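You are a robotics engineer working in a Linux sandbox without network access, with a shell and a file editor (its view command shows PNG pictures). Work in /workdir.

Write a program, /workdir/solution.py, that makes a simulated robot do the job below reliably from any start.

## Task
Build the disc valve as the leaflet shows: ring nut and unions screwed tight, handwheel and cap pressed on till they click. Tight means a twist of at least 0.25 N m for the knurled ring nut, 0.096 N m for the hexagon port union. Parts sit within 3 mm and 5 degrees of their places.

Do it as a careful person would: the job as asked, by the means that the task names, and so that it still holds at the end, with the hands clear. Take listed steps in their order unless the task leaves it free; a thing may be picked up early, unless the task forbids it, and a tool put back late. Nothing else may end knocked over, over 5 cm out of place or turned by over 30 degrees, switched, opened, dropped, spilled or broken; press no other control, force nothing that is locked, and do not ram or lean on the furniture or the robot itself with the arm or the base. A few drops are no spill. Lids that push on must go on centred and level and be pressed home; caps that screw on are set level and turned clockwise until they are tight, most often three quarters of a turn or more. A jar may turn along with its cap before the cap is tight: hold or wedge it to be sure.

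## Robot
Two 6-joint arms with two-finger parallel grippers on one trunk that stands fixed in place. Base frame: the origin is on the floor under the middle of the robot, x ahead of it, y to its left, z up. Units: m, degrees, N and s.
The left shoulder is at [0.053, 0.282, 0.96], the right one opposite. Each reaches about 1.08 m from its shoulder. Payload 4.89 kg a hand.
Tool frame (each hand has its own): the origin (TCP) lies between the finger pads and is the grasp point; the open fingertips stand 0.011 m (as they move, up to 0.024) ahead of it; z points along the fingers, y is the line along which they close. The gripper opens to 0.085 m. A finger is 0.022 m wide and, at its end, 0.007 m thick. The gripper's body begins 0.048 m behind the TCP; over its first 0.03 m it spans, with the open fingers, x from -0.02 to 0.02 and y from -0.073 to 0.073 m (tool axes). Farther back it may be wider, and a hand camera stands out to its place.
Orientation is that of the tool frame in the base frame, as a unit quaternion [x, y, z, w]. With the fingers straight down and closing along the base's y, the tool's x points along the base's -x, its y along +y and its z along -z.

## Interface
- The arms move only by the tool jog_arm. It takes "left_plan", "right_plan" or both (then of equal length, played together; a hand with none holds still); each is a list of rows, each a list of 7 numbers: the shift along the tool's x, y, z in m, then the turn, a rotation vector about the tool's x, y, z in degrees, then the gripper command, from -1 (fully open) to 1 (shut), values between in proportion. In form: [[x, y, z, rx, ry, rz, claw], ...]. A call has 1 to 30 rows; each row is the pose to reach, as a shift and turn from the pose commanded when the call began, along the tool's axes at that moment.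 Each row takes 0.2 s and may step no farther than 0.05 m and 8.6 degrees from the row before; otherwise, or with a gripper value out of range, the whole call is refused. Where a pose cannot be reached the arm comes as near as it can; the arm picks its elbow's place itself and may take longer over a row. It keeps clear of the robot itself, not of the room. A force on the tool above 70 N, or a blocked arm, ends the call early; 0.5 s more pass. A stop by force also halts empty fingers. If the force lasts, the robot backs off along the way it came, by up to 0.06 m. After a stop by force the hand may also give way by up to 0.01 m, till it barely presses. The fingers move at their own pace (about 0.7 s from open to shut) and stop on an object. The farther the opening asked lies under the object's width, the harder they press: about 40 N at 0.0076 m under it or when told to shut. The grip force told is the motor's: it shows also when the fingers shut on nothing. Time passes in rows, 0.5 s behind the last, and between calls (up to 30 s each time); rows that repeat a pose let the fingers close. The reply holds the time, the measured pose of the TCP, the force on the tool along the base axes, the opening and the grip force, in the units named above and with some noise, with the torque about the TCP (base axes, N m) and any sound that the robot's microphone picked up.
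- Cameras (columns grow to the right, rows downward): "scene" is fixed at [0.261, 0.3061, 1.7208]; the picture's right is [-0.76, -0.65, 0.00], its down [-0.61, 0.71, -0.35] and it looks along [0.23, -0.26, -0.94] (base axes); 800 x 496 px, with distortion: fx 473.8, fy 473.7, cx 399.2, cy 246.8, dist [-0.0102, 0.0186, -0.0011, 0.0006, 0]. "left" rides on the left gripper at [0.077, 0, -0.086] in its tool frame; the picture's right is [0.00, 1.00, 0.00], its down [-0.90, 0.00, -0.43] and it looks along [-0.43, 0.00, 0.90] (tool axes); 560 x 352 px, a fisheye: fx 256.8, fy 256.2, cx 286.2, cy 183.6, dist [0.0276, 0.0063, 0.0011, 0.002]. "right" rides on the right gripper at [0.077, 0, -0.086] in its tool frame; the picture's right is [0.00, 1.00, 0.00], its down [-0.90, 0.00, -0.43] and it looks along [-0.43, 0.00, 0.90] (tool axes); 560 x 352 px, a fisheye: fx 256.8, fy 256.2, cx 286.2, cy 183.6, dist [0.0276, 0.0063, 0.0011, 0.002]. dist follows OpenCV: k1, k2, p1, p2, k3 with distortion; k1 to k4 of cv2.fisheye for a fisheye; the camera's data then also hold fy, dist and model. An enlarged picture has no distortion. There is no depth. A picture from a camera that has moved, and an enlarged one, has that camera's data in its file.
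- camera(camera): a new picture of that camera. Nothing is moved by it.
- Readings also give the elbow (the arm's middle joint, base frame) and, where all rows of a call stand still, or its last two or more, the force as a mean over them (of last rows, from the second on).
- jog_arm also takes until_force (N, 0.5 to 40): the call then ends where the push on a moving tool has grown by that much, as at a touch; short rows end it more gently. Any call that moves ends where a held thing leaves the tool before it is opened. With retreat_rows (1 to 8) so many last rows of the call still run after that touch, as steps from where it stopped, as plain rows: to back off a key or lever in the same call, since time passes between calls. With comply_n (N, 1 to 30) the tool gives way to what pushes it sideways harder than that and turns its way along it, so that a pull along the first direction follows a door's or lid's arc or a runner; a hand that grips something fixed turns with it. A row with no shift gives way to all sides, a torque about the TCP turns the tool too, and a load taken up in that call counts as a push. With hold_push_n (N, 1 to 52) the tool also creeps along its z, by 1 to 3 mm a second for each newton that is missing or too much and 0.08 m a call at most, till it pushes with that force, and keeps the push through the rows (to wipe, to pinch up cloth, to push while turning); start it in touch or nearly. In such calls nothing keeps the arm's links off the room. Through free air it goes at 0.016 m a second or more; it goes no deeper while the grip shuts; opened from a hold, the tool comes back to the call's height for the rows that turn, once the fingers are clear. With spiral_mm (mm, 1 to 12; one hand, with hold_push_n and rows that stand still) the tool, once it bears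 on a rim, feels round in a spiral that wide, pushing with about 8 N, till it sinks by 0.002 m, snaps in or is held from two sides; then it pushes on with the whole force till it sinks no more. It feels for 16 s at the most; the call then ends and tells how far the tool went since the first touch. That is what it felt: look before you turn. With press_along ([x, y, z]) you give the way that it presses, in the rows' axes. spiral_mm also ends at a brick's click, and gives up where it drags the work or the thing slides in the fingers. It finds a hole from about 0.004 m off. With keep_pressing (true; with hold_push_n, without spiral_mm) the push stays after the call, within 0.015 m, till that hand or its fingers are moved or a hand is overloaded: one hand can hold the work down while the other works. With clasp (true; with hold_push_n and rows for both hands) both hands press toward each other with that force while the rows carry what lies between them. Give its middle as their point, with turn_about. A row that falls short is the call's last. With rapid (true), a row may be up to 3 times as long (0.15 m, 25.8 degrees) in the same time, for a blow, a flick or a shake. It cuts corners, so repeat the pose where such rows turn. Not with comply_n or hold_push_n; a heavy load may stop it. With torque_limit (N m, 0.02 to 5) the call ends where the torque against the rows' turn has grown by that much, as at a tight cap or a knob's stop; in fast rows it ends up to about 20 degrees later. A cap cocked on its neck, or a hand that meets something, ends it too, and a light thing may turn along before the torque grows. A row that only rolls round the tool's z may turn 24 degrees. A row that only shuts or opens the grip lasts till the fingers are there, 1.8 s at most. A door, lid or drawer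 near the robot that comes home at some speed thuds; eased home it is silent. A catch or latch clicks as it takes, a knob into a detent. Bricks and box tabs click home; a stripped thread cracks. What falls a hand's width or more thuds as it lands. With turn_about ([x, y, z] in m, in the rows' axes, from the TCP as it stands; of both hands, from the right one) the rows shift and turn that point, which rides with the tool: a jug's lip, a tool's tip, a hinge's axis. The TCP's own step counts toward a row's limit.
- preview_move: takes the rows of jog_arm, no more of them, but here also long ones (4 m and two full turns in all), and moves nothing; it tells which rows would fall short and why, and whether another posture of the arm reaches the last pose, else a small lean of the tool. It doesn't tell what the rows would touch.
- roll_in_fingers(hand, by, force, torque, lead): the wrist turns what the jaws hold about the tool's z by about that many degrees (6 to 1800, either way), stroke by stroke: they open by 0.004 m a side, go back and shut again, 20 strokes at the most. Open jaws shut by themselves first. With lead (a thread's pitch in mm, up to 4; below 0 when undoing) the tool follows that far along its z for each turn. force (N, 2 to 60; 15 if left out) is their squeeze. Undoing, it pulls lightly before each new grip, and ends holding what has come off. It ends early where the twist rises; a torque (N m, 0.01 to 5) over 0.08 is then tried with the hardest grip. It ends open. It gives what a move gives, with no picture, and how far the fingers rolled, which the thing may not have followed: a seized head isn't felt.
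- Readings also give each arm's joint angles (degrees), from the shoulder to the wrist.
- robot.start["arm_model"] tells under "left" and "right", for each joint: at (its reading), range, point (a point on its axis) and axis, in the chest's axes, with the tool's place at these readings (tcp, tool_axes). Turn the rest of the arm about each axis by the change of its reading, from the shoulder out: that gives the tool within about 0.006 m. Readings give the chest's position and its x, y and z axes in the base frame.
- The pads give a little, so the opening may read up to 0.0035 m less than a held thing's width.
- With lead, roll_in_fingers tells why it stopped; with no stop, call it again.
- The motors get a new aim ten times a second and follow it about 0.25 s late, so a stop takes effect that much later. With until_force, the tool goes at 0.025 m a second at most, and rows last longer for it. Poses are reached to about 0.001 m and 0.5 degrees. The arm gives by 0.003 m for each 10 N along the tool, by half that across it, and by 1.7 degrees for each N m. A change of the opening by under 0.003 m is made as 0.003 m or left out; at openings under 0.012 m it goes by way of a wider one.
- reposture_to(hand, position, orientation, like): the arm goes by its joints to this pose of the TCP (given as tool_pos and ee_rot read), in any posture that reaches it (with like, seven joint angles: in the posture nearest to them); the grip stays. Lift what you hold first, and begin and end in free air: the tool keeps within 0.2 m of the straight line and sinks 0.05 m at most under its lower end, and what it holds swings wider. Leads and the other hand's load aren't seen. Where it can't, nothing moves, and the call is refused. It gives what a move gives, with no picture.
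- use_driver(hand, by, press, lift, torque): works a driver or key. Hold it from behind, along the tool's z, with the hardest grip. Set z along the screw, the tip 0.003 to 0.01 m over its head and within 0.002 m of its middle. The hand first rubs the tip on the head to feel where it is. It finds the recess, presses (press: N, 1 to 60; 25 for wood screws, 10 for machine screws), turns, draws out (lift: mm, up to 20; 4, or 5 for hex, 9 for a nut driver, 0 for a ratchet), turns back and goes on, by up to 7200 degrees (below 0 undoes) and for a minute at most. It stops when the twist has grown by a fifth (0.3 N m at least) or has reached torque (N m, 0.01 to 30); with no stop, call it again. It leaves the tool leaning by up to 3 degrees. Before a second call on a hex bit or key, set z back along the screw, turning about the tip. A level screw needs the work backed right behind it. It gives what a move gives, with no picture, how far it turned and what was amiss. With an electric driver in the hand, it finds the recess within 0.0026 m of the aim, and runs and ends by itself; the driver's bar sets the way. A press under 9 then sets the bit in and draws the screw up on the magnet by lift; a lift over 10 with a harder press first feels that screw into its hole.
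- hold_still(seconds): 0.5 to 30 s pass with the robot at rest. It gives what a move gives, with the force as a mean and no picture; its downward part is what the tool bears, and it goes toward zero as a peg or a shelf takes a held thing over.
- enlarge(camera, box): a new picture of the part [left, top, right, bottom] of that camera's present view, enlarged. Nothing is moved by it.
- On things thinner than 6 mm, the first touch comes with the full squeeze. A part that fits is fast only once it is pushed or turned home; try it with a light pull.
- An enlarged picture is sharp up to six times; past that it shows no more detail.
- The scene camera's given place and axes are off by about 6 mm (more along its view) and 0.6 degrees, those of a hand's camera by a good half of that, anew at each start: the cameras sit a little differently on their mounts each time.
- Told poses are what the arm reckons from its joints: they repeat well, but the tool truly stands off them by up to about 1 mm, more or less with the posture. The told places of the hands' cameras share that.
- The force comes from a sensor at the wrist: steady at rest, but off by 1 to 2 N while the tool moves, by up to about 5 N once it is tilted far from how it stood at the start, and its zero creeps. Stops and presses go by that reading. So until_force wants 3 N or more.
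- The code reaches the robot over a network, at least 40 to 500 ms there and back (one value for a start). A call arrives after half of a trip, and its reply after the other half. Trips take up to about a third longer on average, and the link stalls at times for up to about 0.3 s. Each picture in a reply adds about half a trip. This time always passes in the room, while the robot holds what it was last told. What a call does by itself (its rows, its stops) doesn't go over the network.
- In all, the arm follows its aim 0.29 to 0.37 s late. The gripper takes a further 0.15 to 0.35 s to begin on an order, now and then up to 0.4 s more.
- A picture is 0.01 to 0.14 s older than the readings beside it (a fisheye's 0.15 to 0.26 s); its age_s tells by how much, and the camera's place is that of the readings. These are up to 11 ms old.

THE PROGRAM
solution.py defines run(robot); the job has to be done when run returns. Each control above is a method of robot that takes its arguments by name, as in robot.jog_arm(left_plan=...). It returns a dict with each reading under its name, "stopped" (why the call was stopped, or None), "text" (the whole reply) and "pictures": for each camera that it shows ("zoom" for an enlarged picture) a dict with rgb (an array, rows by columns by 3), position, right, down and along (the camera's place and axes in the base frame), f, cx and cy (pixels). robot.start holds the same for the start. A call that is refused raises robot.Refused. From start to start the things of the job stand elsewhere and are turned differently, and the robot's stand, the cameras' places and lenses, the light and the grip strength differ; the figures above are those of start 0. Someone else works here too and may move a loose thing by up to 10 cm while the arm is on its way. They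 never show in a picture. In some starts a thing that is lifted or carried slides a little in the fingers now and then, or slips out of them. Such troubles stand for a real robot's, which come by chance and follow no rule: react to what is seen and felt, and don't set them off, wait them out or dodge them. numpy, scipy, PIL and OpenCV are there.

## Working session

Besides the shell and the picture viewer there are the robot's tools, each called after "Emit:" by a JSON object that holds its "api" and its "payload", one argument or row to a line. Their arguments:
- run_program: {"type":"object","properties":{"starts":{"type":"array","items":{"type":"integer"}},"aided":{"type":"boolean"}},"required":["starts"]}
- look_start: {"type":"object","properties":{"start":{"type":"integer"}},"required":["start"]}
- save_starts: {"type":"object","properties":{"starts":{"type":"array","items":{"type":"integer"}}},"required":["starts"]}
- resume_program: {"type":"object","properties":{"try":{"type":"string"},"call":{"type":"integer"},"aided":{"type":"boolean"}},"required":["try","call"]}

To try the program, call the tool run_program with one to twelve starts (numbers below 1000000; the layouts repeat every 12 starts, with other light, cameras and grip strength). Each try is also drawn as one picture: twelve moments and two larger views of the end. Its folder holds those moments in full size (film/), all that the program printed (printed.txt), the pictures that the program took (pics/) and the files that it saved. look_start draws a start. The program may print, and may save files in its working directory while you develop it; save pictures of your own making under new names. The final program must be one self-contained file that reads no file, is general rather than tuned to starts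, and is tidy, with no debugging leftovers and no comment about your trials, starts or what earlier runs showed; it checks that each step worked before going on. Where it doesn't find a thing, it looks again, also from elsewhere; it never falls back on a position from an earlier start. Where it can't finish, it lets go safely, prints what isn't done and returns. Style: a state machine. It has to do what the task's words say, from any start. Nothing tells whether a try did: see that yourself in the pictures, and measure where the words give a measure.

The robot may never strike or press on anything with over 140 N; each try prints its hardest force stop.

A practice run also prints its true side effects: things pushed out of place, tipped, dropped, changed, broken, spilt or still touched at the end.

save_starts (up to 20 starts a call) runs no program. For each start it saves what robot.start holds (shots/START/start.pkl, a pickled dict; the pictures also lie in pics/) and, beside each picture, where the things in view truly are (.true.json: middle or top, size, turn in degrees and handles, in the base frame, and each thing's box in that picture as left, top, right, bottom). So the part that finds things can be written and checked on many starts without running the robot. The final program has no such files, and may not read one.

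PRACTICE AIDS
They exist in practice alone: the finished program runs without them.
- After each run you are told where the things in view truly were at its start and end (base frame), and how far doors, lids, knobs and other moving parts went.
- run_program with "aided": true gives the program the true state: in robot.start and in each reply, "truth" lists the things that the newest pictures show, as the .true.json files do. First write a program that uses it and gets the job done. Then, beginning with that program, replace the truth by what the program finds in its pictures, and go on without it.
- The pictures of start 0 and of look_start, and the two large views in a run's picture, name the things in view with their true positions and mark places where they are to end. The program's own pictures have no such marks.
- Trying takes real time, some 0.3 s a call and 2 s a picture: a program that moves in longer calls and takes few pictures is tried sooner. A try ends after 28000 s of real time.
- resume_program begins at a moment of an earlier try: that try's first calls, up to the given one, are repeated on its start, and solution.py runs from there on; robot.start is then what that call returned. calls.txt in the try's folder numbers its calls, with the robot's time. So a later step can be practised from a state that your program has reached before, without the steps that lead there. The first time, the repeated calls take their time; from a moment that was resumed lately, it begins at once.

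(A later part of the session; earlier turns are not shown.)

```bash
cd /workdir && cat src/d_vision.py dev/hook.py
```

```text
# ---------------------------------------------------------------- pictures and edge fitting

FINE = [1.2, 0.7, 0.4, 0.25]  # how far (mm) edges are sought in the rounds of a close fit


def in_sight(points, eye, solids):
    """Which points have none of the solids between them and the eye."""
    free = np.ones(len(points), bool)
    if not len(points):
        return free
    middle = points.mean(0)
    spread = np.linalg.norm(points - middle, axis=1).max()
    steps = np.geomspace(1.5 * MM, max(norm(eye - middle) - 0.04, 0.02), 28)
    sight = points[:, None] + unit(eye - points)[:, None] * steps[:, None]
    for shape, pose in solids:
        near = np.linalg.norm(sight.mean(0) - pose @ shape.middle, axis=1) < shape.size + spread
        if near.any():
            free[free] = shape.distance(pose.inv @ sight[free][:, near]).min(1) > -0.3 * MM
    return free


class View:
    """An undistorted picture with its camera's pose, and the things known to stand in it."""

    DIRECTIONS = 12

    def __init__(self, rgb, f, centre, camera, blockers=()):
        self.rgb = np.asarray(rgb, np.float32)
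        self.f, self.centre = f, np.asarray(centre, float)
        self.camera, self.blockers = camera, list(blockers)
        tone, light = cv2.GaussianBlur(self.rgb, (0, 0), 0.9), cv2.GaussianBlur(self.rgb, (0, 0), 6) + 24
        self.slopes = [cv2.Sobel(tone, cv2.CV_32F, *d, ksize=3, scale=1 / 8) / light for d in ((1, 0), (0, 1))]
        self.grain = float(np.median(np.linalg.norm(self.slopes[0][::3, ::3], axis=2)))
        self.shown = cv2.erode(np.uint8(self.rgb.max(2) > 0), np.ones((5, 5)), borderValue=0) > 0
        self.smaller = None

    def coarse(self, point, pixel_size):
        """This view, halved as often as keeps its pixels at that point under the given size."""
        if 2 * self.pixel_size(point) > pixel_size or min(self.rgb.shape[:2]) < 60:
            return self
        if self.smaller is None:
            rows, columns = (n // 2 for n in self.rgb.shape[:2])
            rgb = self.rgb[:2 * rows, :2 * columns].reshape(rows, 2, columns, 2, 3).mean((1, 3))
            self.smaller = View(rgb, self.f / 2, (self.centre - 0.5) / 2, self.camera)
        self.smaller.camera, self.smaller.blockers = self.camera, self.blockers
        return self.smaller.coarse(point, pixel_size)

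    def project(self, points):
        local = self.camera.inv @ points
        return self.f * local[..., :2] / np.maximum(local[..., 2:], 1e-3) + self.centre

    def cells(self, pixels):
        """The rows and columns of these pixels, kept within the picture."""
        return tuple(np.clip(np.round(pixels[..., 1 - k]), 0, self.shown.shape[k] - 1).astype(np.int32)
                     for k in (0, 1))

    def shows(self, point):
        return self.shown[self.cells(self.project(point))] and in_sight(point[None], self.camera.p, self.blockers)[0]

    def pixel_size(self, point):
        return max((self.camera.inv @ point)[2], 0.03) / self.f

    def visible_edges(self, shape, pose, others, most=400):
        """The shape's edge points that this view shows, and their normals in the picture.

        Of points that fall together in the picture, only the nearest counts.
        """
        eye, size = pose.inv @ self.camera.p, self.pixel_size(pose.p)
        local, tangents = shape.edges(eye)
        pixels = self.project(pose @ local)
        along = self.project(pose @ (local + 1e-4 * tangents)) - pixels
        order = np.argsort(np.linalg.norm(local - eye, axis=1))
        order = order[np.linalg.norm(along[order], axis=1) > 0.3e-4 / size]
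        tiles = np.round(pixels[order] / max(1.5, 0.7 * MM / size)) @ [1, 1e4]
        kept = np.sort(order[np.unique(tiles, return_index=True)[1]])
        kept = kept[np.linspace(0, len(kept) - 1, min(most, len(kept))).astype(int)]
        steps = np.geomspace(0.5 * MM, 2 * shape.size, 26)
        sight = local[kept, None] + unit(eye - local[kept])[:, None] * steps[:, None]
        kept = kept[shape.distance(sight).min(1) > -0.1 * MM]
        if others is not None:
            kept = kept[self.shown[self.cells(pixels[kept])]]
            kept = kept[in_sight(pose @ local[kept], self.camera.p, [*self.blockers, *others])]
        return pose @ local[kept], unit(along[kept, ::-1] * [1, -1])

    def strength(self, slope):
        return slope ** 2 / (slope ** 2 + (5 * self.grain + 0.006) ** 2)

    def edge_maps(self):
        """For each direction of the normal, how much more an edge shows than round about."""
        gx, gy = self.slopes
        xx, xy, yy = (gx * gx).sum(2), (gx * gy).sum(2), (gy * gy).sum(2)
        maps = []
        for k in range(self.DIRECTIONS):
            nx, ny, _ = level(180 * k / self.DIRECTIONS).tolist()
            across = np.maximum(xx * nx * nx + 2 * xy * nx * ny + yy * ny * ny, 0)
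            aside, across = xx + yy - across, np.sqrt(across)
            weight = self.strength(across) * np.exp(-aside / (0.35 * across + self.grain) ** 2)
            maps.append((weight - 0.6 * cv2.GaussianBlur(weight, (0, 0), 4)) * self.shown)
        return np.float32(maps)

    def votes(self, maps, shape, pose, shifts):
        """How well the shape's edges lie on the maps when it is shifted in y (rows) and x (columns).

        The view has to look straight down.
        """
        points, normals = self.visible_edges(shape, pose, None, 140)
        moves = (self.f / (self.camera.p[2] - points[:, 2]))[:, None, None] * shifts[:, None] * [1, -1]
        rows, columns = self.cells(self.project(points)[:, None] + moves)
        layers = np.round(np.arctan2(*normals.T[::-1]) / np.pi * self.DIRECTIONS).astype(np.int32) % self.DIRECTIONS
        rows = (layers[:, None] * maps.shape[1] + rows) * maps.shape[2]
        return maps.take(rows[:, :, None] + columns[:, None, :]).sum(0) / (len(points) + 3)

    def cover(self, shape, pose):
        """The mask of the pixels within the shape's outline."""
        hull = cv2.convexHull(np.round(self.project(pose @ shape.skin)).astype(np.int32))
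        return cv2.fillConvexPoly(np.zeros(self.shown.shape, np.uint8), hull, 1) > 0

    def tracing(self, shape, pose):
        """The mask of the pixels near the shape's edges."""
        marks = np.ones(self.shown.shape, np.uint8)
        marks[self.cells(self.project(self.visible_edges(shape, pose, None, 2000)[0]))] = 0
        return cv2.distanceTransform(marks, cv2.DIST_L2, 3) * self.pixel_size(pose.p) < 2.8 * MM

    def match(self, points, normals, blur):
        """How far (pixels) each edge point should move along its normal, and how sure that is."""
        reach = math.ceil(2.5 * blur) + 1
        offsets = np.arange(-reach, reach + 1, dtype=np.float32)
        grid = (self.project(points)[:, None] + normals[:, None] * offsets[:, None]).astype(np.float32)
        gx, gy = (cv2.remap(s, grid, None, cv2.INTER_LINEAR) for s in self.slopes)
        nx, ny = normals.T[:, :, None, None]
        across = np.linalg.norm(gx * nx + gy * ny, axis=2)
        aside = np.linalg.norm(gy * nx - gx * ny, axis=2)[:, 1:-1]
        before, here, after = across[:, :-2], across[:, 1:-1], across[:, 2:]
        peak = (here > before) & (here >= after)
        offsets = offsets[1:-1] + peak * 0.5 * (before - after) / np.minimum(before - 2 * here + after, -1e-9)
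        weight = peak * self.strength(here) * np.exp(-(aside / (0.35 * here + self.grain)) ** 2
                                                     - 0.5 * (offsets / blur) ** 2)
        return (weight ** 2 * offsets).sum(1) / ((weight ** 2).sum(1) + 1e-12), weight.max(1)


def to_pixels(picture, rays):
    """Where a picture shows these directions of its camera's frame."""
    if picture.get("model") == "fisheye":
        off = np.arctan2(np.hypot(rays[..., 0], rays[..., 1]), rays[..., 2])
        bent = off * (1 + sum(k * off ** (2 * n + 2) for n, k in enumerate(picture["dist"])))
        flat = bent[..., None] * unit(rays[..., :2])
    else:
        flat = rays[..., :2] / np.maximum(rays[..., 2:], 1e-3)
    return flat * [picture["f"], picture.get("fy", picture["f"])] + [picture["cx"], picture["cy"]]


def overhead(pictures, camera, target, reach, pixel_size):
    """Joins pictures from one camera pose into a view straight down on the square round the target."""
    down, count = Pose(np.diag([1.0, -1.0, -1.0]), camera.p), round(2 * reach / pixel_size)
    offset = down.inv @ target
    f, centre = offset[2] / pixel_size, count / 2 - offset[:2] / pixel_size
    grid = np.stack(np.meshgrid(np.arange(count), np.arange(count)), -1) - centre
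    rays = np.dstack([grid, np.full((count, count), f)]) @ (down.R.T @ camera.R)
    rgb = np.zeros((count, count, 3), np.float32)
    for picture in pictures:
        pixels = to_pixels(picture, rays).astype(np.float32)
        tile = cv2.remap(np.float32(picture["rgb"]) + 1, pixels, None, cv2.INTER_LINEAR)
        inset = np.minimum(pixels, np.array(picture["rgb"].shape[1::-1]) - 1 - pixels).min(2)
        both = (inset > 0) & (rgb[..., 1] > 0)
        if both.sum() > 1000:
            tile *= np.median(rgb[both][::7] / tile[both][::7], axis=0)
        share = np.where(both, np.minimum(inset / 25, 1), inset > 0)[..., None]
        rgb += share * (tile - rgb)
    return View(rgb, f, centre, down)


def stances(shape, tilts, heights):
    """Poses of the shape with its middle over the origin and its lowest point at one of the heights."""
    step = min(15.0, math.degrees(5 * MM / shape.size))
    poses = []
    for tilt in tilts:
        sine = math.sin(math.radians(tilt))
        yaws = np.linspace(0, 360, max(1, math.ceil(360 * sine / step - 0.01)), endpoint=False)
        spins = np.arange(0, shape.period, shape.yaw_step) if shape.period else [0]
        for yaw, spin in itertools.product(yaws, spins):
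            R = turn(UP, yaw) @ turn([0, 1, 0], tilt) @ turn(UP, spin)
            x, y, _ = R @ shape.middle
            poses += [Pose(R, [-x, -y, height - (shape.skin @ R[2]).min()]) for height in heights]
    return poses


def busy_spots(views, maps, size, ground, reach, count):
    """The places at which the views' maps hold edges of many directions within a ball of this size."""
    step = 2 * MM
    line = np.arange(-reach, reach, step)
    places = ground + np.stack(np.meshgrid(line, line, [14 * MM]), -1)[:, :, 0]
    total, witnesses = np.zeros(places.shape[:2]), np.zeros(places.shape[:2])
    for view, layers in zip(views, maps):
        layers = np.array([cv2.GaussianBlur(np.maximum(layer, 0), (0, 0), 0.5 * size / view.pixel_size(ground))
                           for layer in layers])
        aligned = np.tensordot(np.exp(2j * np.pi * np.arange(len(layers)) / len(layers)), layers, 1)
        cells = view.cells(view.project(places))
        total += (layers.sum(0) - np.abs(aligned))[cells] * view.shown[cells]
        witnesses += view.shown[cells]
    total /= np.maximum(witnesses, 1)
    peaks = (total == ndimage.maximum_filter(total, round(2 * size / step))) & (total > 0.1 * total.max())
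    return places[peaks][np.argsort(-total[peaks])[:count]] - 14 * MM * UP


def scan(shape, poses, views, maps, spot, reach, step):
    """Each pose's best placing within reach of the spot, with its votes: the best first."""
    shifts = np.arange(-reach, reach + step / 2, step)
    found = []
    for pose in poses:
        votes = sum(view.votes(layers, shape, pose.shifted(spot), shifts) for view, layers in zip(views, maps))
        row, column = np.unravel_index(votes.argmax(), votes.shape)
        found.append((votes[row, column], pose.shifted(spot + [shifts[column], shifts[row], 0])))
    return sorted(found, key=lambda pair: -pair[0])


def distinct(found, count):
    """The first few poses of a scan that differ in their axes."""
    best = []
    for _, pose in found:
        if len(best) < count and all(angle(other.z, pose.z) > 25 for other in best):
            best.append(pose)
    return best


def refine(shape, pose, views, blurs, slack, others=()):
    """Fits the shape's edges to the views, from coarse to fine; gives the pose and a score (0 to 1).

    blurs (mm) tell how far edges are sought in each round. slack holds the spread that is expected
    round the prior pose: in mm along the three axes, then in degrees about them.
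    """
    prior = pose
    stiffness = np.diag(1 / (np.array(slack) * ([MM] * 3 + [math.radians(1)] * 3)) ** 2)
    for blur in blurs:
        sights = [view.coarse(pose @ shape.middle, blur * MM / 1.2) for view in views]
        sights = [(view, *view.visible_edges(shape, pose, others)) for view in sights]
        sights = [(view, pose.inv @ points, normals) for view, points, normals in sights if len(points) > 10]
        if not sights:
            return pose, 0.0
        for _ in range(3):
            middle = pose @ shape.middle
            drift = np.concatenate([middle - prior @ shape.middle,
                                    Rotation.from_matrix(pose.R @ prior.R.T).as_rotvec()])
            matrix, vector, weights = stiffness.copy(), -stiffness @ drift, []
            for view, local, normals in sights:
                points, size = pose @ local, view.pixel_size(middle)
                width = max(1.2, blur * MM / size)
                pull, weight = view.match(points, normals, width)
                seen = view.camera.inv @ points
                slope = np.column_stack([normals, -np.sum(normals * seen[:, :2], 1) / seen[:, 2]])
                slope = (view.f * slope / seen[:, 2:]) @ view.camera.R.T
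                rows = np.hstack([slope, np.cross(points - middle, slope)])
                trust = weight * 40 / len(points) / max(0.5 * width, 0.1 * MM / size) ** 2
                matrix += rows.T @ (rows * trust[:, None])
                vector += rows.T @ (pull * trust)
                weights.append(weight)
            step = np.linalg.solve(matrix, vector)
            pose = pose.turned(Rotation.from_rotvec(step[3:]).as_matrix(), middle).shifted(step[:3])
    weights = np.concatenate(weights)
    thirds = np.clip(np.concatenate([local[:, 2] for _, local, _ in sights]) * 3 // shape.height, 0, 2)
    means = [(weights[thirds == k].sum() + 8 * weights.mean()) / ((thirds == k).sum() + 8) for k in range(3)]
    return pose, float(0.7 * weights.mean() + 0.3 * min(means))


def best_fit(shape, guesses, views, blurs, slack, others=()):
    """The best that comes of refining each of the guesses."""
    return max((refine(shape, guess, views, blurs, slack, others) for guess in guesses), key=lambda fit: fit[1])


def blue_spots(view, height):
    """Where a view straight down shows blue patches at that height, those of the valve body's size first."""
    tones = np.log(cv2.GaussianBlur(view.rgb, (0, 0), 1) + 8)
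    red, green, blue = np.moveaxis(tones - np.median(tones[view.shown], axis=0), 2, 0)
    scale, rated = (view.camera.p[2] - height) / view.f, []
    for least in (0.5, 0.8, 1.1):
        mask = np.uint8((blue - red > least) & (blue - green > 0.4 * least))
        for outline in cv2.findContours(mask, cv2.RETR_EXTERNAL, cv2.CHAIN_APPROX_SIMPLE)[0]:
            middle, sides, _ = cv2.minAreaRect(outline)
            misfit = np.abs(np.log((np.sort(sides) + 1) * scale / [0.055, 0.135])).sum()
            rated.append((misfit, view.camera @ (scale * np.array([*(middle - view.centre), view.f]))))
    spots = []
    for misfit, spot in sorted(rated, key=lambda pair: pair[0]):
        if misfit < 1.2 and all(norm(spot - other) > 40 * MM for other in spots):
            spots.append(spot)
    return spots[:4]


def solve_mount(mount, sightings, marks):
    """The camera's pose on the hand, from (tool pose, pose in the camera) pairs of one thing."""
    thing = sightings[0][0] @ mount @ sightings[0][1]

    def misses(x):
        there = thing.nudged(x[6:]) @ marks
        gaps = [((tool @ mount.nudged(x[:6]) @ seen) @ marks - there).ravel() for tool, seen in sightings]
        return np.concatenate(gaps + [0.05 * x[:3], 0.03 * x[3:6]]) / MM

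    answer = optimize.least_squares(misses, np.zeros(12), loss="soft_l1", f_scale=0.3, x_scale=MM)
    return mount.nudged(answer.x[:6]), thing.nudged(answer.x[6:]), float(np.sqrt(np.mean(answer.fun ** 2)))


# ================= DEV HOOKS =================
import pickle,time,os,resource,sys
np.set_printoptions(precision=1,suppress=True,linewidth=200)
_KINDS={k.name:k for k in FIXTURES+SMALL_THINGS}; _SHAPES={id(k.shape):k.name for k in _KINDS.values()}
_G=dict(calls=0,clock=0,n=0,truth={},job=None,t0=time.time()); _LOG=open('log.txt','w',buffering=1)
_TN={'seat':'white valve seat','spindle':'slotted valve spindle','bearing':'bronze thrust bearing','bonnet':'brass valve bonnet','ring nut':'knurled ring nut','handwheel':'red valve handwheel','cap':'white handwheel cap','port union':'hexagon port union','valve body':'blue valve body'}
def _log(*a): print('%6.1f'%_G['clock'],*a,file=_LOG)
class _Spy:
    def __init__(s,r): s.r=r; s.start=r.start; s.Refused=r.Refused
    def __getattr__(s,n):
        f=getattr(s.r,n)
        def g(**k):
            r=f(**k); _G['calls']+=1; _G['clock']=r.get('clock',_G['clock'])
            for t in r.get('truth',[]): _G['truth'].setdefault(t['name'],{})[_G['calls']]=[u for u in r['truth'] if u['name']==t['name']]
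            ex=[l for l in r.get('text','').split('\n') if l.startswith('heard')]
            if r.get('stopped') or ex: _log('   !',n,(r.get('stopped') or '')[:110],*ex)
            return r
        return g
class _P(pickle.Pickler):
    def persistent_id(s,o):
        if isinstance(o,Kind): return ('k',o.name)
        if id(o) in _SHAPES: return ('s',_SHAPES[id(o)])
        if isinstance(o,_Spy): return ('r',)
        if isinstance(o,type) and o.__name__ in _CL: return ('c',o.__name__)
_CL=('Pose','Job','Hand','Linkage','Bench','Thing','Planner','Grasp','Balls','Gripper','Slab')
def _enc(o,memo):
    if isinstance(o,Kind): return ('@k',o.name)
    if id(o) in _SHAPES: return ('@s',_SHAPES[id(o)])
    if isinstance(o,_Spy): return ('@r',)
    if type(o).__name__ in _CL:
        if id(o) not in memo: memo[id(o)]=None; memo[id(o)]=(type(o).__name__,{k:_enc(v,memo) for k,v in vars(o).items() if k!='lens'})
        return ('@o',id(o))
    if type(o) in (list,tuple): return type(o)(_enc(v,memo) for v in o)
    return o
def _dec(o,memo,made,spy):
    if type(o) is tuple and o and isinstance(o[0],str) and o[0][:1]=='@':
        if o[0]=='@k': return _KINDS[o[1]]
        if o[0]=='@s': return _KINDS[o[1]].shape
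        if o[0]=='@r': return spy
        if o[1] not in made:
            c,d=memo[o[1]]; x=made[o[1]]=object.__new__(globals()[c]); vars(x).update({k:_dec(v,memo,made,spy) for k,v in d.items()})
        return made[o[1]]
    if type(o) in (list,tuple): return type(o)(_dec(v,memo,made,spy) for v in o)
    return o
def _err(kind,mid):
    T=_G['truth'].get(_TN.get(kind.name),{}).get(_G['calls'])
    if not T: return ''
    t=min(T,key=lambda t:norm(mid-t['centre'])); return ' true d%s tilt %s'%((mid-t['centre'])*1000,t['tilt'])
def _draw(views,shape,pose,others,tag):
    ims=[]
    for v in views:
        im=np.ascontiguousarray(v.rgb[...,::-1]).clip(0,255).astype(np.uint8); pts,n=v.visible_edges(shape,pose,others)
        if len(pts):
            _,w=v.match(pts,n,1.5)
            for p,k in zip(v.project(pts),w): cv2.circle(im,tuple(np.round(p*16).astype(int)),12,(0,255,0) if k>0.3 else (255,0,255),-1,cv2.LINE_AA,4)
        ims.append(im)
    im=np.hstack(ims); cv2.putText(im,tag,(5,22),0,.6,(0,255,255),2); _G['n']+=1; cv2.imwrite('f%03d.jpg'%_G['n'],im,[1,80]); return 'f%03d'%_G['n']
_last=[None]; _bf=best_fit; _rf=refine
def best_fit(shape,guesses,views,blurs,slack,others=()):
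    r=_bf(shape,guesses,views,blurs,slack,others); _last[0]=(views,shape,r[0],others,r[1]); return r
def refine(shape,pose,views,blurs,slack,others=()):
    r=_rf(shape,pose,views,blurs,slack,others); _last[0]=(views,shape,r[0],others,r[1])
    if sys._getframe(1).f_code.co_name in('pick','calibrate'):
        _log('   ',sys._getframe(1).f_code.co_name,'%.2f'%r[1],(r[0].p-pose.p)*1000,_draw(views,shape,r[0],others,'%.2f'%r[1]))
    return r
def _wrap(c,n,after):
    f=getattr(c,n)
    def g(s,*a,**k):
        pre=getattr(getattr(s,'hand',None),'held',None),getattr(getattr(s,'body',None),'pose',None)
        r=f(s,*a,**k); after(s,r,pre,*a); return r
    g.__name__=n; setattr(c,n,g)
def _pic(tag): v,sh,p,o,sc=_last[0]; return '%.2f '%sc+_draw(v,sh,p,o,tag+' %.2f'%sc)
_wrap(Bench,'follow_body',lambda s,r,pre,*a:_log('    body',r,_pic('body'),(_last[0][2].p-pre[1].p)*1000,'%.1f'%heading(_last[0][2].R[:,0]),_err(BODY,s.body.pose.p+.019*UP)))
def _fp(s,r,pre,part,*a):
    P=s.body.pose.inv@_last[0][2]; _log('    part',r,_pic(part.kind.name),P.p*1000,'tilt %.1f spin %.0f'%(angle(P.z,UP),heading(P.R[:,0])),_err(part.kind,_last[0][2]@part.shape.middle))
_wrap(Bench,'follow_part',_fp)
_wrap(Bench,'close_fit',lambda s,r,pre,t,views,*a:_log('    close %.2f'%r[1],_draw(views,t.shape,r[0],s.solids(t),'close %.2f'%r[1]),'moved',(r[0]@t.shape.middle-t.middle)*1000,'tilt %.0f foot %.1f'%(angle(r[0].z,UP),((r[0]@t.shape.skin)[:,2].min()-s.top)*1000),_err(t.kind,r[0]@t.shape.middle)))
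def _ih(s,r,pre):
    h=s.hand; m=h.load.middle; _log('    held',r,_pic('held'),(h.held@m-pre[0]@m)*1000,'%.1f deg w %.1f'%(angle(h.held.z,pre[0].z),h.opening*1000),_err(s.kind,h.pose@h.held@m))
_wrap(Job,'look_in_hand',_ih)
def _ts(s,r,pre,views,c,reach,kinds,*a):
    if kinds is FIXTURES and len(views)>1: return
    _log('    stock',', '.join('%s %s'%(t.kind.name[-6:],'%.0f'%(t.score*100) if t.pose else 'LOST') for t in s.loose))
    im=np.ascontiguousarray(views[0].rgb[...,::-1]).clip(0,255).astype(np.uint8)
    for t in s.loose:
        if t.pose:
            for p in views[0].project(views[0].visible_edges(t.shape,t.pose,())[0]): cv2.circle(im,tuple(np.round(p*16).astype(int)),10,(0,255,0),-1,cv2.LINE_AA,4)
    _G['n']+=1; cv2.imwrite('f%03d.jpg'%_G['n'],im,[1,80]); _log('    f%03d'%_G['n'])
_wrap(Bench,'take_stock',_ts)
def _pl(s,r,pre,t,site): g=r[0]; _log('    plan w%.0f+%.0f lean %.0f'%(g.width*1e3,(g.opening-g.width)*1e3,angle(g.tool.z,-UP)),'fit' if r[1] is None else 'rest tilt %.0f'%angle(r[1].z,UP))
_wrap(Planner,'plan',_pl)
_wrap(Hand,'feel_towards',lambda s,r,pre,goal,f:_log('    feel',r,(s.pose.p-goal.p)*1000,'F',s.force))
_pl0=Hand.play
def _play(s,poses,**o):
    y=s.yaw; r=_pl0(s,poses,**o); who=sys._getframe(1).f_code.co_name
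    if 'hold_push_n' in o or who=='twist_until': _log('    %s'%who,r,'yaw %.1f>%.1f z %.1f F'%(y,s.yaw,(s.pose.p[2]-.74)*1000),s.force,'T %.3f w %.1f'%(s.twist,s.opening*1000))
    elif not r and 'until_force' not in o: _log('    short',who,sys._getframe(2).f_code.co_name,np.array(poses[-1].gap(s.pose))*[1000,1])
    return r
Hand.play=_play
_sm=solve_mount
def solve_mount(*a):
    r=_sm(*a); _log('    mount',r[0].p*1000,r[1].p*1000,'rms %.2f'%r[2]); return r
def _state(n):
    f=getattr(Job,n)
    def g(s):
        if n not in('choose',):
            _log('==',n,s.todo[0][0].name if s.todo else '','call',_G['calls'],'real %.0f'%(time.time()-_G['t0']),'rss %d'%(resource.getrusage(0).ru_maxrss/1024))
            if s.calibrated:
                memo={}; root=_enc(s,memo); os.makedirs('st',exist_ok=True); pickle.dump((n,root,memo,_G['n']),open('st_%04d.pkl'%_G['calls'],'wb'))
        try: return f(s)
        except Trouble as e: _log('TROUBLE',e); raise
    g.__name__=n; setattr(Job,n,g)
for _n in 'find_body calibrate survey choose inspect pick set_down place check screw tighten press recover finish give_up'.split(): _state(_n)
def run(robot):
    spy=_Spy(robot)
    if robot.start.get('clock',1)>0 and RESUME:
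        n,root,memo,_G['n']=pickle.load(open('/workdir/runs/%s/st_%04d.pkl'%RESUME,'rb')); _G['calls']=RESUME[1]
        job=_dec(root,memo,{},spy); D=spy.r.camera(camera=job.hand.side)['pictures'][job.hand.side]; _G['calls']+=1
        for h in job.hands: h.lens=D
        job.visits[n]-=1; job.run(getattr(job,n))
    else: job=Job(spy); job.run(job.find_body)
    print('clock',_G['clock'],'calls',_G['calls'],'real %.0f'%(time.time()-_G['t0']),'rss %d'%(resource.getrusage(0).ru_maxrss/1024))
RESUME=None
```

```bash
cd /workdir && cat src/c_shapes.py dev/data.py dev/two.sh dev/s8.py dev/s13.py
```

```text
# ---------------------------------------------------------------- shapes
# Every shape has a middle, a size (the radius of a ball round it), a signed distance to its
# surface, and the edges that a camera sees of it. Dimensions are given in mm.

def box_depth(points, half):
    """Signed distance to a box round the origin: below 0 inside."""
    q = np.abs(points) - half
    return np.linalg.norm(np.maximum(q, 0), axis=-1) + np.minimum(q.max(-1), 0)


def polyline(corners, spacing):
    """Points and tangents spread along a polyline."""
    corners = np.asarray(corners, float)
    legs = np.diff(corners, axis=0)
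    ends = np.concatenate([[0], np.cumsum(np.linalg.norm(legs, axis=1))])
    count = max(2, round(ends[-1] / spacing))
    at = (np.arange(count) + 0.5) * ends[-1] / count
    leg = np.searchsorted(ends, at) - 1
    tangents = unit(legs[leg])
    return corners[leg] + tangents * (at - ends[leg])[:, None], tangents


def circle(radius, z, spacing, x=0.0, y=0.0):
    t = np.linspace(0, 2 * np.pi, max(12, round(2 * np.pi * radius / spacing)), endpoint=False)
    return (np.stack([x + radius * np.cos(t), y + radius * np.sin(t), z + 0 * t], 1),
            np.stack([-np.sin(t), np.cos(t), 0 * t], 1))


def rectangle(x, y, z, spacing, rounded=0.0):
    """The straight sides of a level rectangle with these half sizes."""
    sides = [([rounded - x, s * y, z], [x - rounded, s * y, z]) for s in (-1, 1)]
    sides += [([s * x, rounded - y, z], [s * x, y - rounded, z]) for s in (-1, 1)]
    return join(polyline(side, spacing) for side in sides)


def join(curves):
    return tuple(np.concatenate(column) for column in zip(*curves))


class Turned:
    """A solid of revolution about z, from the (radius, height) corners of its section."""

    CELL, MARGIN = 0.2 * MM, 40 * MM
    period = 0.0

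    def __init__(self, section, spacing=1.6, smooth=()):
        self.section = np.array(section, float) * MM
        self.spacing = spacing * MM
        self.radius, self.height = self.section.max(0)
        self.middle = np.array([0, 0, self.height / 2])
        self.size = math.hypot(self.radius, self.height / 2)
        rims = [circle(r, z, self.spacing) for r, z in self.section if r > 0]
        self.creases = join(circle(r, z, self.spacing) for k, (r, z) in enumerate(self.section)
                            if r > 0 and k not in smooth)
        pairs = list(zip(self.section, np.roll(self.section, -1, 0)))
        self.walls = [(a[0], polyline([a[1] * UP, b[1] * UP], self.spacing)[0])
                      for a, b in pairs if a[0] == b[0] > 0 and b[1] - a[1] > 3 * MM]
        self.skin = join(rims)[0][::3]
        mask = np.zeros(self.cells(self.section.max(0) + self.MARGIN).astype(int)[::-1], np.uint8)
        cv2.fillPoly(mask, [np.round(self.cells(self.section) * 16).astype(np.int32)], 1, shift=4)
        self.field = (ndimage.distance_transform_edt(1 - mask) - ndimage.distance_transform_edt(mask)
                      + 0.5 + 0.5 * mask) * self.CELL

    def cells(self, radius_height):
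        return (radius_height + [0, self.MARGIN]) / self.CELL

    def distance(self, points, inset=0.0):
        """Signed distance of points in the shape's frame; far away it is a lower bound."""
        column = (np.hypot(points[..., 0], points[..., 1]) + inset) / self.CELL + 0.5
        row = (points[..., 2] + self.MARGIN) / self.CELL + 0.5
        return self.field[np.clip(row, 0, self.field.shape[0] - 1).astype(int),
                          np.minimum(column, self.field.shape[1] - 1).astype(int)]

    def edges(self, eye):
        """Points and tangents of the creases, and of the walls' outlines as seen from the eye."""
        curves = [self.creases]
        for radius, spine in self.walls:
            if radius < math.hypot(eye[0], eye[1]):
                spread = math.degrees(math.acos(radius / math.hypot(eye[0], eye[1])))
                for sign in (-1, 1):
                    foot = radius * level(heading(eye) + sign * spread)
                    curves.append((foot + spine, np.tile(UP, (len(spine), 1))))
        return join(curves)


class Union(Turned):
    """The port union: short thread below the hexagon, long thread above it, corners on x."""

    period, yaw_step = 60.0, 30.0
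    FLAT, CORNER = 8.5 * MM, 9.8 * MM

    def __init__(self):
        super().__init__([(4, 0), (5.7, 0), (6.3, 0.6), (6.3, 5.3), (5.6, 5.8), (5.6, 7), (8.5, 7),
                          (9.8, 7.7), (9.8, 16.3), (8.5, 17), (6.3, 17), (6.3, 26.5), (5.7, 27),
                          (4, 27), (3.5, 26.5), (3.5, 0.5)], 1.0, smooth=(2, 3, 4, 6, 7, 8, 9, 10))
        self.walls = [wall for wall in self.walls if wall[0] < self.FLAT]
        curves = [self.creases]
        across = np.linspace(-1, 1, 7)[:, None]
        for k in range(6):
            corner, out = self.CORNER * level(60 * k), level(60 * k + 30)
            curves.append(polyline([corner + 7.7 * MM * UP, corner + 16.3 * MM * UP], self.spacing))
            side = self.FLAT * out + across * np.cross(UP, out) * self.CORNER / 2
            curves += [polyline(side + (z + sag * across ** 2) * MM * UP, self.spacing)
                       for z, sag in ((7, 0.7), (17, -0.7))]
        self.creases = join(curves)
        self.skin = self.skin[self.distance(self.skin) < 0.5 * MM]

    def distance(self, points):
        flats = np.abs(points @ np.array([level(30), level(90), level(150)]).T).max(-1)
        return np.maximum(super().distance(points), flats - self.FLAT)


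class Handwheel(Turned):
    """A drum with twelve lobes, a recess on top and a hole through it."""

    period, yaw_step = 30.0, 10.0

    def __init__(self):
        super().__init__([(5.6, 0), (21.4, 0), (22, 0.7), (22, 18.3), (21.4, 19), (10.95, 19),
                          (10.15, 18.2), (10.15, 13), (4.6, 13), (4.6, 1)], smooth=(1, 2, 3, 4))
        t = np.linspace(0, 2 * np.pi, 289)
        rim = (self.radius - self.dent(t))[:, None] * np.stack([np.cos(t), np.sin(t), 0 * t], 1)
        self.creases = join([self.creases] + [polyline(rim + z * MM * UP, self.spacing) for z in (0.7, 18.3)])
        self.walls = []

    @staticmethod
    def dent(t):
        return 1.27 * MM * (1 - np.cos(12 * t))

    def distance(self, points):
        outer = np.hypot(points[..., 0], points[..., 1]) > 15 * MM
        return super().distance(points, outer * self.dent(np.arctan2(points[..., 1], points[..., 0])))


class Slab:
    """A box that stands on the plane z = 0, with rings and holes (x, y, radius) on its top."""

    period, yaw_step = 360.0, 4.0

    def __init__(self, length, width, height, rings=(), holes=()):
        self.half = np.array([length, width, height]) * MM / 2
        self.height, self.size = height * MM, norm(self.half)
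        self.middle = self.half * UP
        self.holes = np.reshape(holes, (-1, 3)) * MM
        outline = [rectangle(*self.half[:2], z, 4 * MM, 5 * MM) for z in (0, self.height)]
        self.skin = join(outline)[0]
        self.creases = join(outline + [circle(r * MM, self.height, 4 * MM, x * MM, y * MM)
                                       for x, y, r in (*rings, *holes)])

    def distance(self, points):
        depth = box_depth(points - self.middle, self.half)
        for x, y, radius in self.holes:
            depth = np.maximum(depth, radius - np.hypot(points[..., 0] - x, points[..., 1] - y))
        return depth

    def edges(self, eye):
        return self.creases


class Case(Slab):
    """The gauge case: a block with two pockets, and an open tray behind it."""

    TRAY, TRAY_HALF = np.array([0, 30, 30]) * MM, np.array([90, 90, 24]) * MM

    def __init__(self):
        super().__init__(192, 252, 26, holes=((-41.7, -93, 11), (22, -93, 25)))
        points, tangents = rectangle(*self.TRAY_HALF[:2], self.height, 4 * MM)
        self.creases = join([self.creases, (points + self.TRAY * [1, 1, 0], tangents)])

    def distance(self, points):
        return np.maximum(super().distance(points), -box_depth(points - self.TRAY, self.TRAY_HALF))


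class Body(Slab):
    """The valve body: a block with a threaded collar round its bore and a port at each end."""

    period, PORT = 180.0, 54 * MM

    def __init__(self):
        super().__init__(132, 50, 24)
        self.collar = Turned([(0, 0), (22.9, 0), (22.9, 24), (22.9, 37.3), (22.1, 38), (19.45, 38),
                              (18.25, 36.8), (18.25, 23.4), (18.25, 16), (0, 16)], 2.0, smooth=(1, 2))
        self.collar.walls = self.collar.walls[1:]
        sides = [(65.4, 24.4, 24), (66, 25, 23.4), (66, 25, 0.6)]
        curves = [rectangle(*np.array(side) * MM, 2.5 * MM, 5 * MM) for side in sides]
        curves += [circle(r * MM, z * MM, 1.6 * MM, x) for r, z in ((7.4, 24), (6.63, 23.2))
                   for x in (-self.PORT, self.PORT)]
        self.creases = join(curves)

    def distance(self, points):
        x, y, z = np.moveaxis(points, -1, 0)
        holes = np.minimum(np.hypot(x, y) - 20 * MM,
                           np.maximum(np.hypot(np.abs(x) - self.PORT, y) - 6.63 * MM, 14 * MM - z))
        block = np.maximum(super().distance(points) + 0.3 * MM, -holes)
        return np.minimum(block, self.collar.distance(points))

    def edges(self, eye):
        return join([self.creases, self.collar.edges(eye)])


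class Leaflet:
    """The card that leans back from its foot on the x axis, and the room behind it."""

    period, yaw_step, middle, size, height = 360.0, 2.0, np.array([0.1, 0.0, 0.0]), 0.5, 0.265
    CARD = Pose(turn([1, 0, 0], 60))

    def __init__(self):
        spacing = 8 * MM
        outline = polyline(np.array([[-210, 90, 0], [-210, 0, 0], [210, 0, 0], [210, 90, 0]]) * MM, 2 * spacing)
        panels = [polyline(np.array(line) * MM, 2 * spacing)
                  for line in ([[-200, 94.5, 0], [200, 94.5, 0]], [[51, 7, 0], [51, 94, 0]])]
        plan, tangents = join([rectangle(68.7 * MM, 25.8 * MM, 0, spacing), circle(27.5 * MM, 0, spacing),
                               circle(12.2 * MM, 0, spacing)])
        points, tangents = join([outline, *panels, (plan + [126.7 * MM, 45.3 * MM, 0], tangents)])
        self.creases = self.CARD @ points, self.CARD @ tangents
        self.skin = self.CARD @ (np.array([[x, y, 0] for x in (-210, 210) for y in (0, 306)]) * MM)

    def distance(self, points):
        x, y, z = np.moveaxis(points, -1, 0)
        return np.maximum.reduce([points @ self.CARD.z, np.abs(x) - 0.21, z - 0.265, y - 0.2])

    def edges(self, eye):
        return self.creases if angle(eye, self.CARD.z) < 75 else [column[:0] for column in self.creases]


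class Balls:
    """The links of an arm that stands still."""

    def __init__(self, centres, radii):
        self.centres, self.radii = centres, radii
        self.middle = centres.mean(0)
        self.size = (np.linalg.norm(centres - self.middle, axis=1) + radii).max()

    def distance(self, points):
        return (np.linalg.norm(points[..., None, :] - self.centres, axis=-1) - self.radii).min(-1)


def tip_reach(opening):
    """How far the fingertips stand ahead of the TCP at this opening."""
    return math.sqrt(0.0575 ** 2 - (opening / 2 - 0.0055) ** 2) - 0.033


class Gripper:
    """The hand at one opening, as boxes in the tool frame.

    skin holds points on their faces, and margins how much room each of these points wants.
    """

    middle, size = np.array([0.02, 0, -0.07]), 0.12

    def __init__(self, opening):
        g, t = opening / 2 / MM, tip_reach(opening) / MM
        swing = math.atan2(t + 33, g - 5.5) - math.atan2(44, 37) - 0.13
        crank = (30.6 + 32 * math.cos(swing), -83.5 + 32 * math.sin(swing))
        finger = [((g + 3.75, t), (g + 3.75, t - 40), 22, 7.5, 4, 0),
                  ((g + 11, t - 6.5), (g + 11, t - 45), 22, 7, 6, 0),
                  ((g + 1, t - 47), (g + 32, t - 51), 30, 14, 8, 1),
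                  ((g + 7.5, t - 44.5), (13, -82), 40, 14, 10, 2),
                  ((g + 25.5, t - 47), (crank[0] + 2, crank[1] - 7), 27, 15, 9, 2),
                  ((30.6, -83.5), crank, 27, 18, 12, 3)]
        self.boxes, self.skin, self.margins = [], np.zeros((0, 3)), np.zeros(0)
        for start, end, width, thickness, spacing, margin in finger:
            for mirror in (-1, 1):
                a, b = (np.array([0, mirror * y, z]) for y, z in (start, end))
                self.add(turn_onto(UP, a - b), (a + b) / 2, [width, thickness, norm(a - b)], spacing, margin)
        for centre, sizes, tilt in (((0, 0, -70), (34, 50, 44), 0), ((0, 0, -128), (76, 80, 80), 0),
                                    ((-45, 0, -102), (22, 34, 46), 0), ((81, 0, -99), (26, 30, 30), -25.5),
                                    ((54, 0, -114), (40, 20, 10), -25.5)):
            self.add(turn([0, 1, 0], tilt), np.array(centre), sizes, 12, 5)

    def add(self, R, centre, sizes, spacing, margin):
        frame, half = Pose(R, centre * MM), np.array(sizes) * MM / 2
        lines = [np.linspace(-1, 1, math.ceil(size / spacing) + 1) for size in sizes]
        grid = np.stack(np.meshgrid(*lines), -1).reshape(-1, 3)
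        points = frame @ (grid[np.abs(grid).max(1) == 1] * half)
        self.boxes.append((frame.inv, half))
        self.skin = np.vstack([self.skin, points])
        self.margins = np.append(self.margins, np.full(len(points), margin * MM))

    def distance(self, points):
        return np.min([box_depth(inverse @ points, half) for inverse, half in self.boxes], axis=0)


@functools.lru_cache(maxsize=None)
def gripper_of(half_millimetres):
    return Gripper(half_millimetres * MM / 2)


def gripper(opening):
    return gripper_of(round(2 * opening / MM))
exec(open('/workdir/dev/lib.py').read())
def load(i,run='021'):
    D=pickle.load(open(f'/workdir/runs/{run}_start{i}/data.pkl','rb')); D['M']=Pose(*D['mount']); D['B']=Pose(*D['body']); return D
def mosaic(D,S,target,reach=.3,px=.0006,M=None):
    tool=Pose(*S[0]['tool']); tool=Pose(camera_R(S[0])@D['told'][0].T,tool.p)
    v=overhead(S,tool@(M or D['M']),target,reach,px); v.blockers.append((gripper(S[0]['opening']),tool)); return v
def camera_R(s): return told(s).R
KD=dict(leaflet=LEAFLET,body=BODY,case=CASE,big=LARGE_BOARD,small=SMALL_BOARD,wheel=HANDWHEEL,bonnet=BONNET,ring=RING_GAUGE,nut=NUT,seat=SEAT,spindle=SPINDLE,bearing=BEARING,plug=PLUG_GAUGE,union=UNION,cap=CAP)
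SH={n:k.shape for n,k in KD.items()}; KN={k:n for n,k in KD.items()}
NAME=dict(seat='white valve seat',spindle='slotted valve spindle',bearing='bronze thrust bearing',bonnet='brass valve bonnet',nut='knurled ring nut',wheel='red valve handwheel',cap='white handwheel cap',union='hexagon port union',body='blue valve body',leaflet='disc valve leaflet',case='wooden gauge case',big='black kit board',small='black kit board',ring='steel ring gauge',plug='steel plug gauge')
def truths(D,n):
    T=D['T'][NAME[n]]
    if n in('big','small'): T=[t for t in T if (t['size'][0]>.18)==(n=='big')]
    return T
def miss(D,n,P):
    best=None
    for t in truths(D,n):
        c=np.array(t['centre']); m=P@SH[n].middle
        if n=='leaflet': m=P@[0,.0965,.1325]
        if n=='body': m=P@[0,0,.019]
        e=(norm(m-c)*1000,angle(P.z,UP)-t['tilt'])
        if best is None or e[0]<best[0]: best=e
    return best
def pics(run):
    import os
    out=[]
    for f in sorted(glob.glob(f'/workdir/runs/{run}/pics/*_zoom.json')):
        d=json.load(open(f)); d['file']=f[:-5]+'.png'; out.append(d)
    return out
def getpic(d): return dict(d,rgb=cv2.imread(d['file'])[...,::-1])
def state(run,call):
    src=open('/workdir/dev/hook.py').read(); g=dict(globals()); g['_KINDS']={k.name:k for k in FIXTURES+SMALL_THINGS}
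    exec(src[src.index('def _dec('):src.index('def _err(')],g)
    n,root,memo,_=pickle.load(open(f'/workdir/runs/{run}/st_{call:04d}.pkl','rb')); return g['_dec'](root,memo,{},None)
#!/bin/bash
export OMP_NUM_THREADS=1 OPENBLAS_NUM_THREADS=1
timeout 570 python3 $1 ${2:-0,1,2,3,4,5} ${@:4} > /tmp/a.txt 2>&1 &
timeout 570 python3 $1 ${3:-6,7,8,9,10,11} ${@:4} > /tmp/b.txt 2>&1; wait; cat /tmp/a.txt /tmp/b.txt
exec(open('/workdir/dev/data.py').read())
orig=Bench.adopt
def spy(self,fits):
    orig(self,fits)
    for s,k,p in fits:
        if k in FIXTURES or abs(self.room(p@k.shape.skin,[(t.shape,t.pose) for t in self.loose if t.pose and t.kind in FIXTURES]).min())<.006: log.setdefault(KN[k],[]).append((s,miss(D,KN[k],p)[0]))
Bench.adopt=spy
for i in map(int,sys.argv[1].split(',')):
    D=load(i); K=np.array([*D['K'][:2],D['B'].p[2]]); V=[mosaic(D,S[1:],K) for S in D['survey']]; out=[]; log={}; t0=time.time()
    b=Bench(D['B']); b.take_stock(V,K,.3,FIXTURES); t1=time.time(); b.take_stock(V,K,.3,SMALL_THINGS,[k for k,_ in STEPS])
    for t in b.loose:
        n=KN[t.kind]; fa=max([s for s,m in log.get(n,[]) if m>7],default=0)
        ok='' if t.pose and miss(D,n,t.pose)[0]<5 and min(abs(miss(D,n,t.pose)[1]),abs(180-abs(miss(D,n,t.pose)[1])))<15 else (' MISS' if not t.pose else ' BAD%.0f/%.0f'%miss(D,n,t.pose))
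        if t.kind not in FIXTURES or ok: out.append(f'{n[:4]} {t.score*100:.0f}/{fa*100:.0f}{ok}')
    print(i,f'{t1-t0:.0f}+{time.time()-t1:.0f}s',', '.join(out),flush=True)
    pickle.dump([(KN[t.kind],t.pose and (t.pose.R,t.pose.p)) for t in b.loose],open(f'/tmp/stock{i}.pkl','wb'))
exec(open('/workdir/dev/data.py').read())
ims=[]
for i in map(int,sys.argv[1].split(',')):
    D=load(i); b=Bench(D['B']); out=[]; t0=time.time()
    for t,(n,P) in zip(b.loose,pickle.load(open(f'/tmp/stock{i}.pkl','rb'))): t.pose=P and Pose(*P)
    for name,tr,S in D['close']:
        c=np.array(tr['centre']); T=[t for t in b.loose if t.pose and NAME[KN[t.kind]]==name and norm(t.middle-c)<.02]
        if not T: out.append(name+' none'); continue
        t=T[0]; n=KN[t.kind]; v=mosaic(D,[S],t.middle,.05,.00022); P,s=b.close_fit(t,[v],.008); m=miss(D,n,P)
        alt=max([q for A,q in b.log if angle(A.z,P.z)>30],default=0)
        out.append(f'{n[:4]} {s*100:.0f}/{alt*100:.0f} {m[0]:.1f}/{m[1]:.0f}')
        if n=='union' or m[0]>3 or abs(m[1])>5: ims.append(cv2.resize(draw(v,t.shape,P,text=f'{i} {s:.2f} {alt:.2f}')[77:-77,77:-77],(300,300)))
    print(i,f'{time.time()-t0:.0f}s',', '.join(out),flush=True)
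while len(ims)%6: ims.append(ims[0]*0)
cv2.imwrite(f'/tmp/u{sys.argv[1][0]}.png',np.vstack([np.hstack(ims[k:k+6]) for k in range(0,len(ims),6)]))
```

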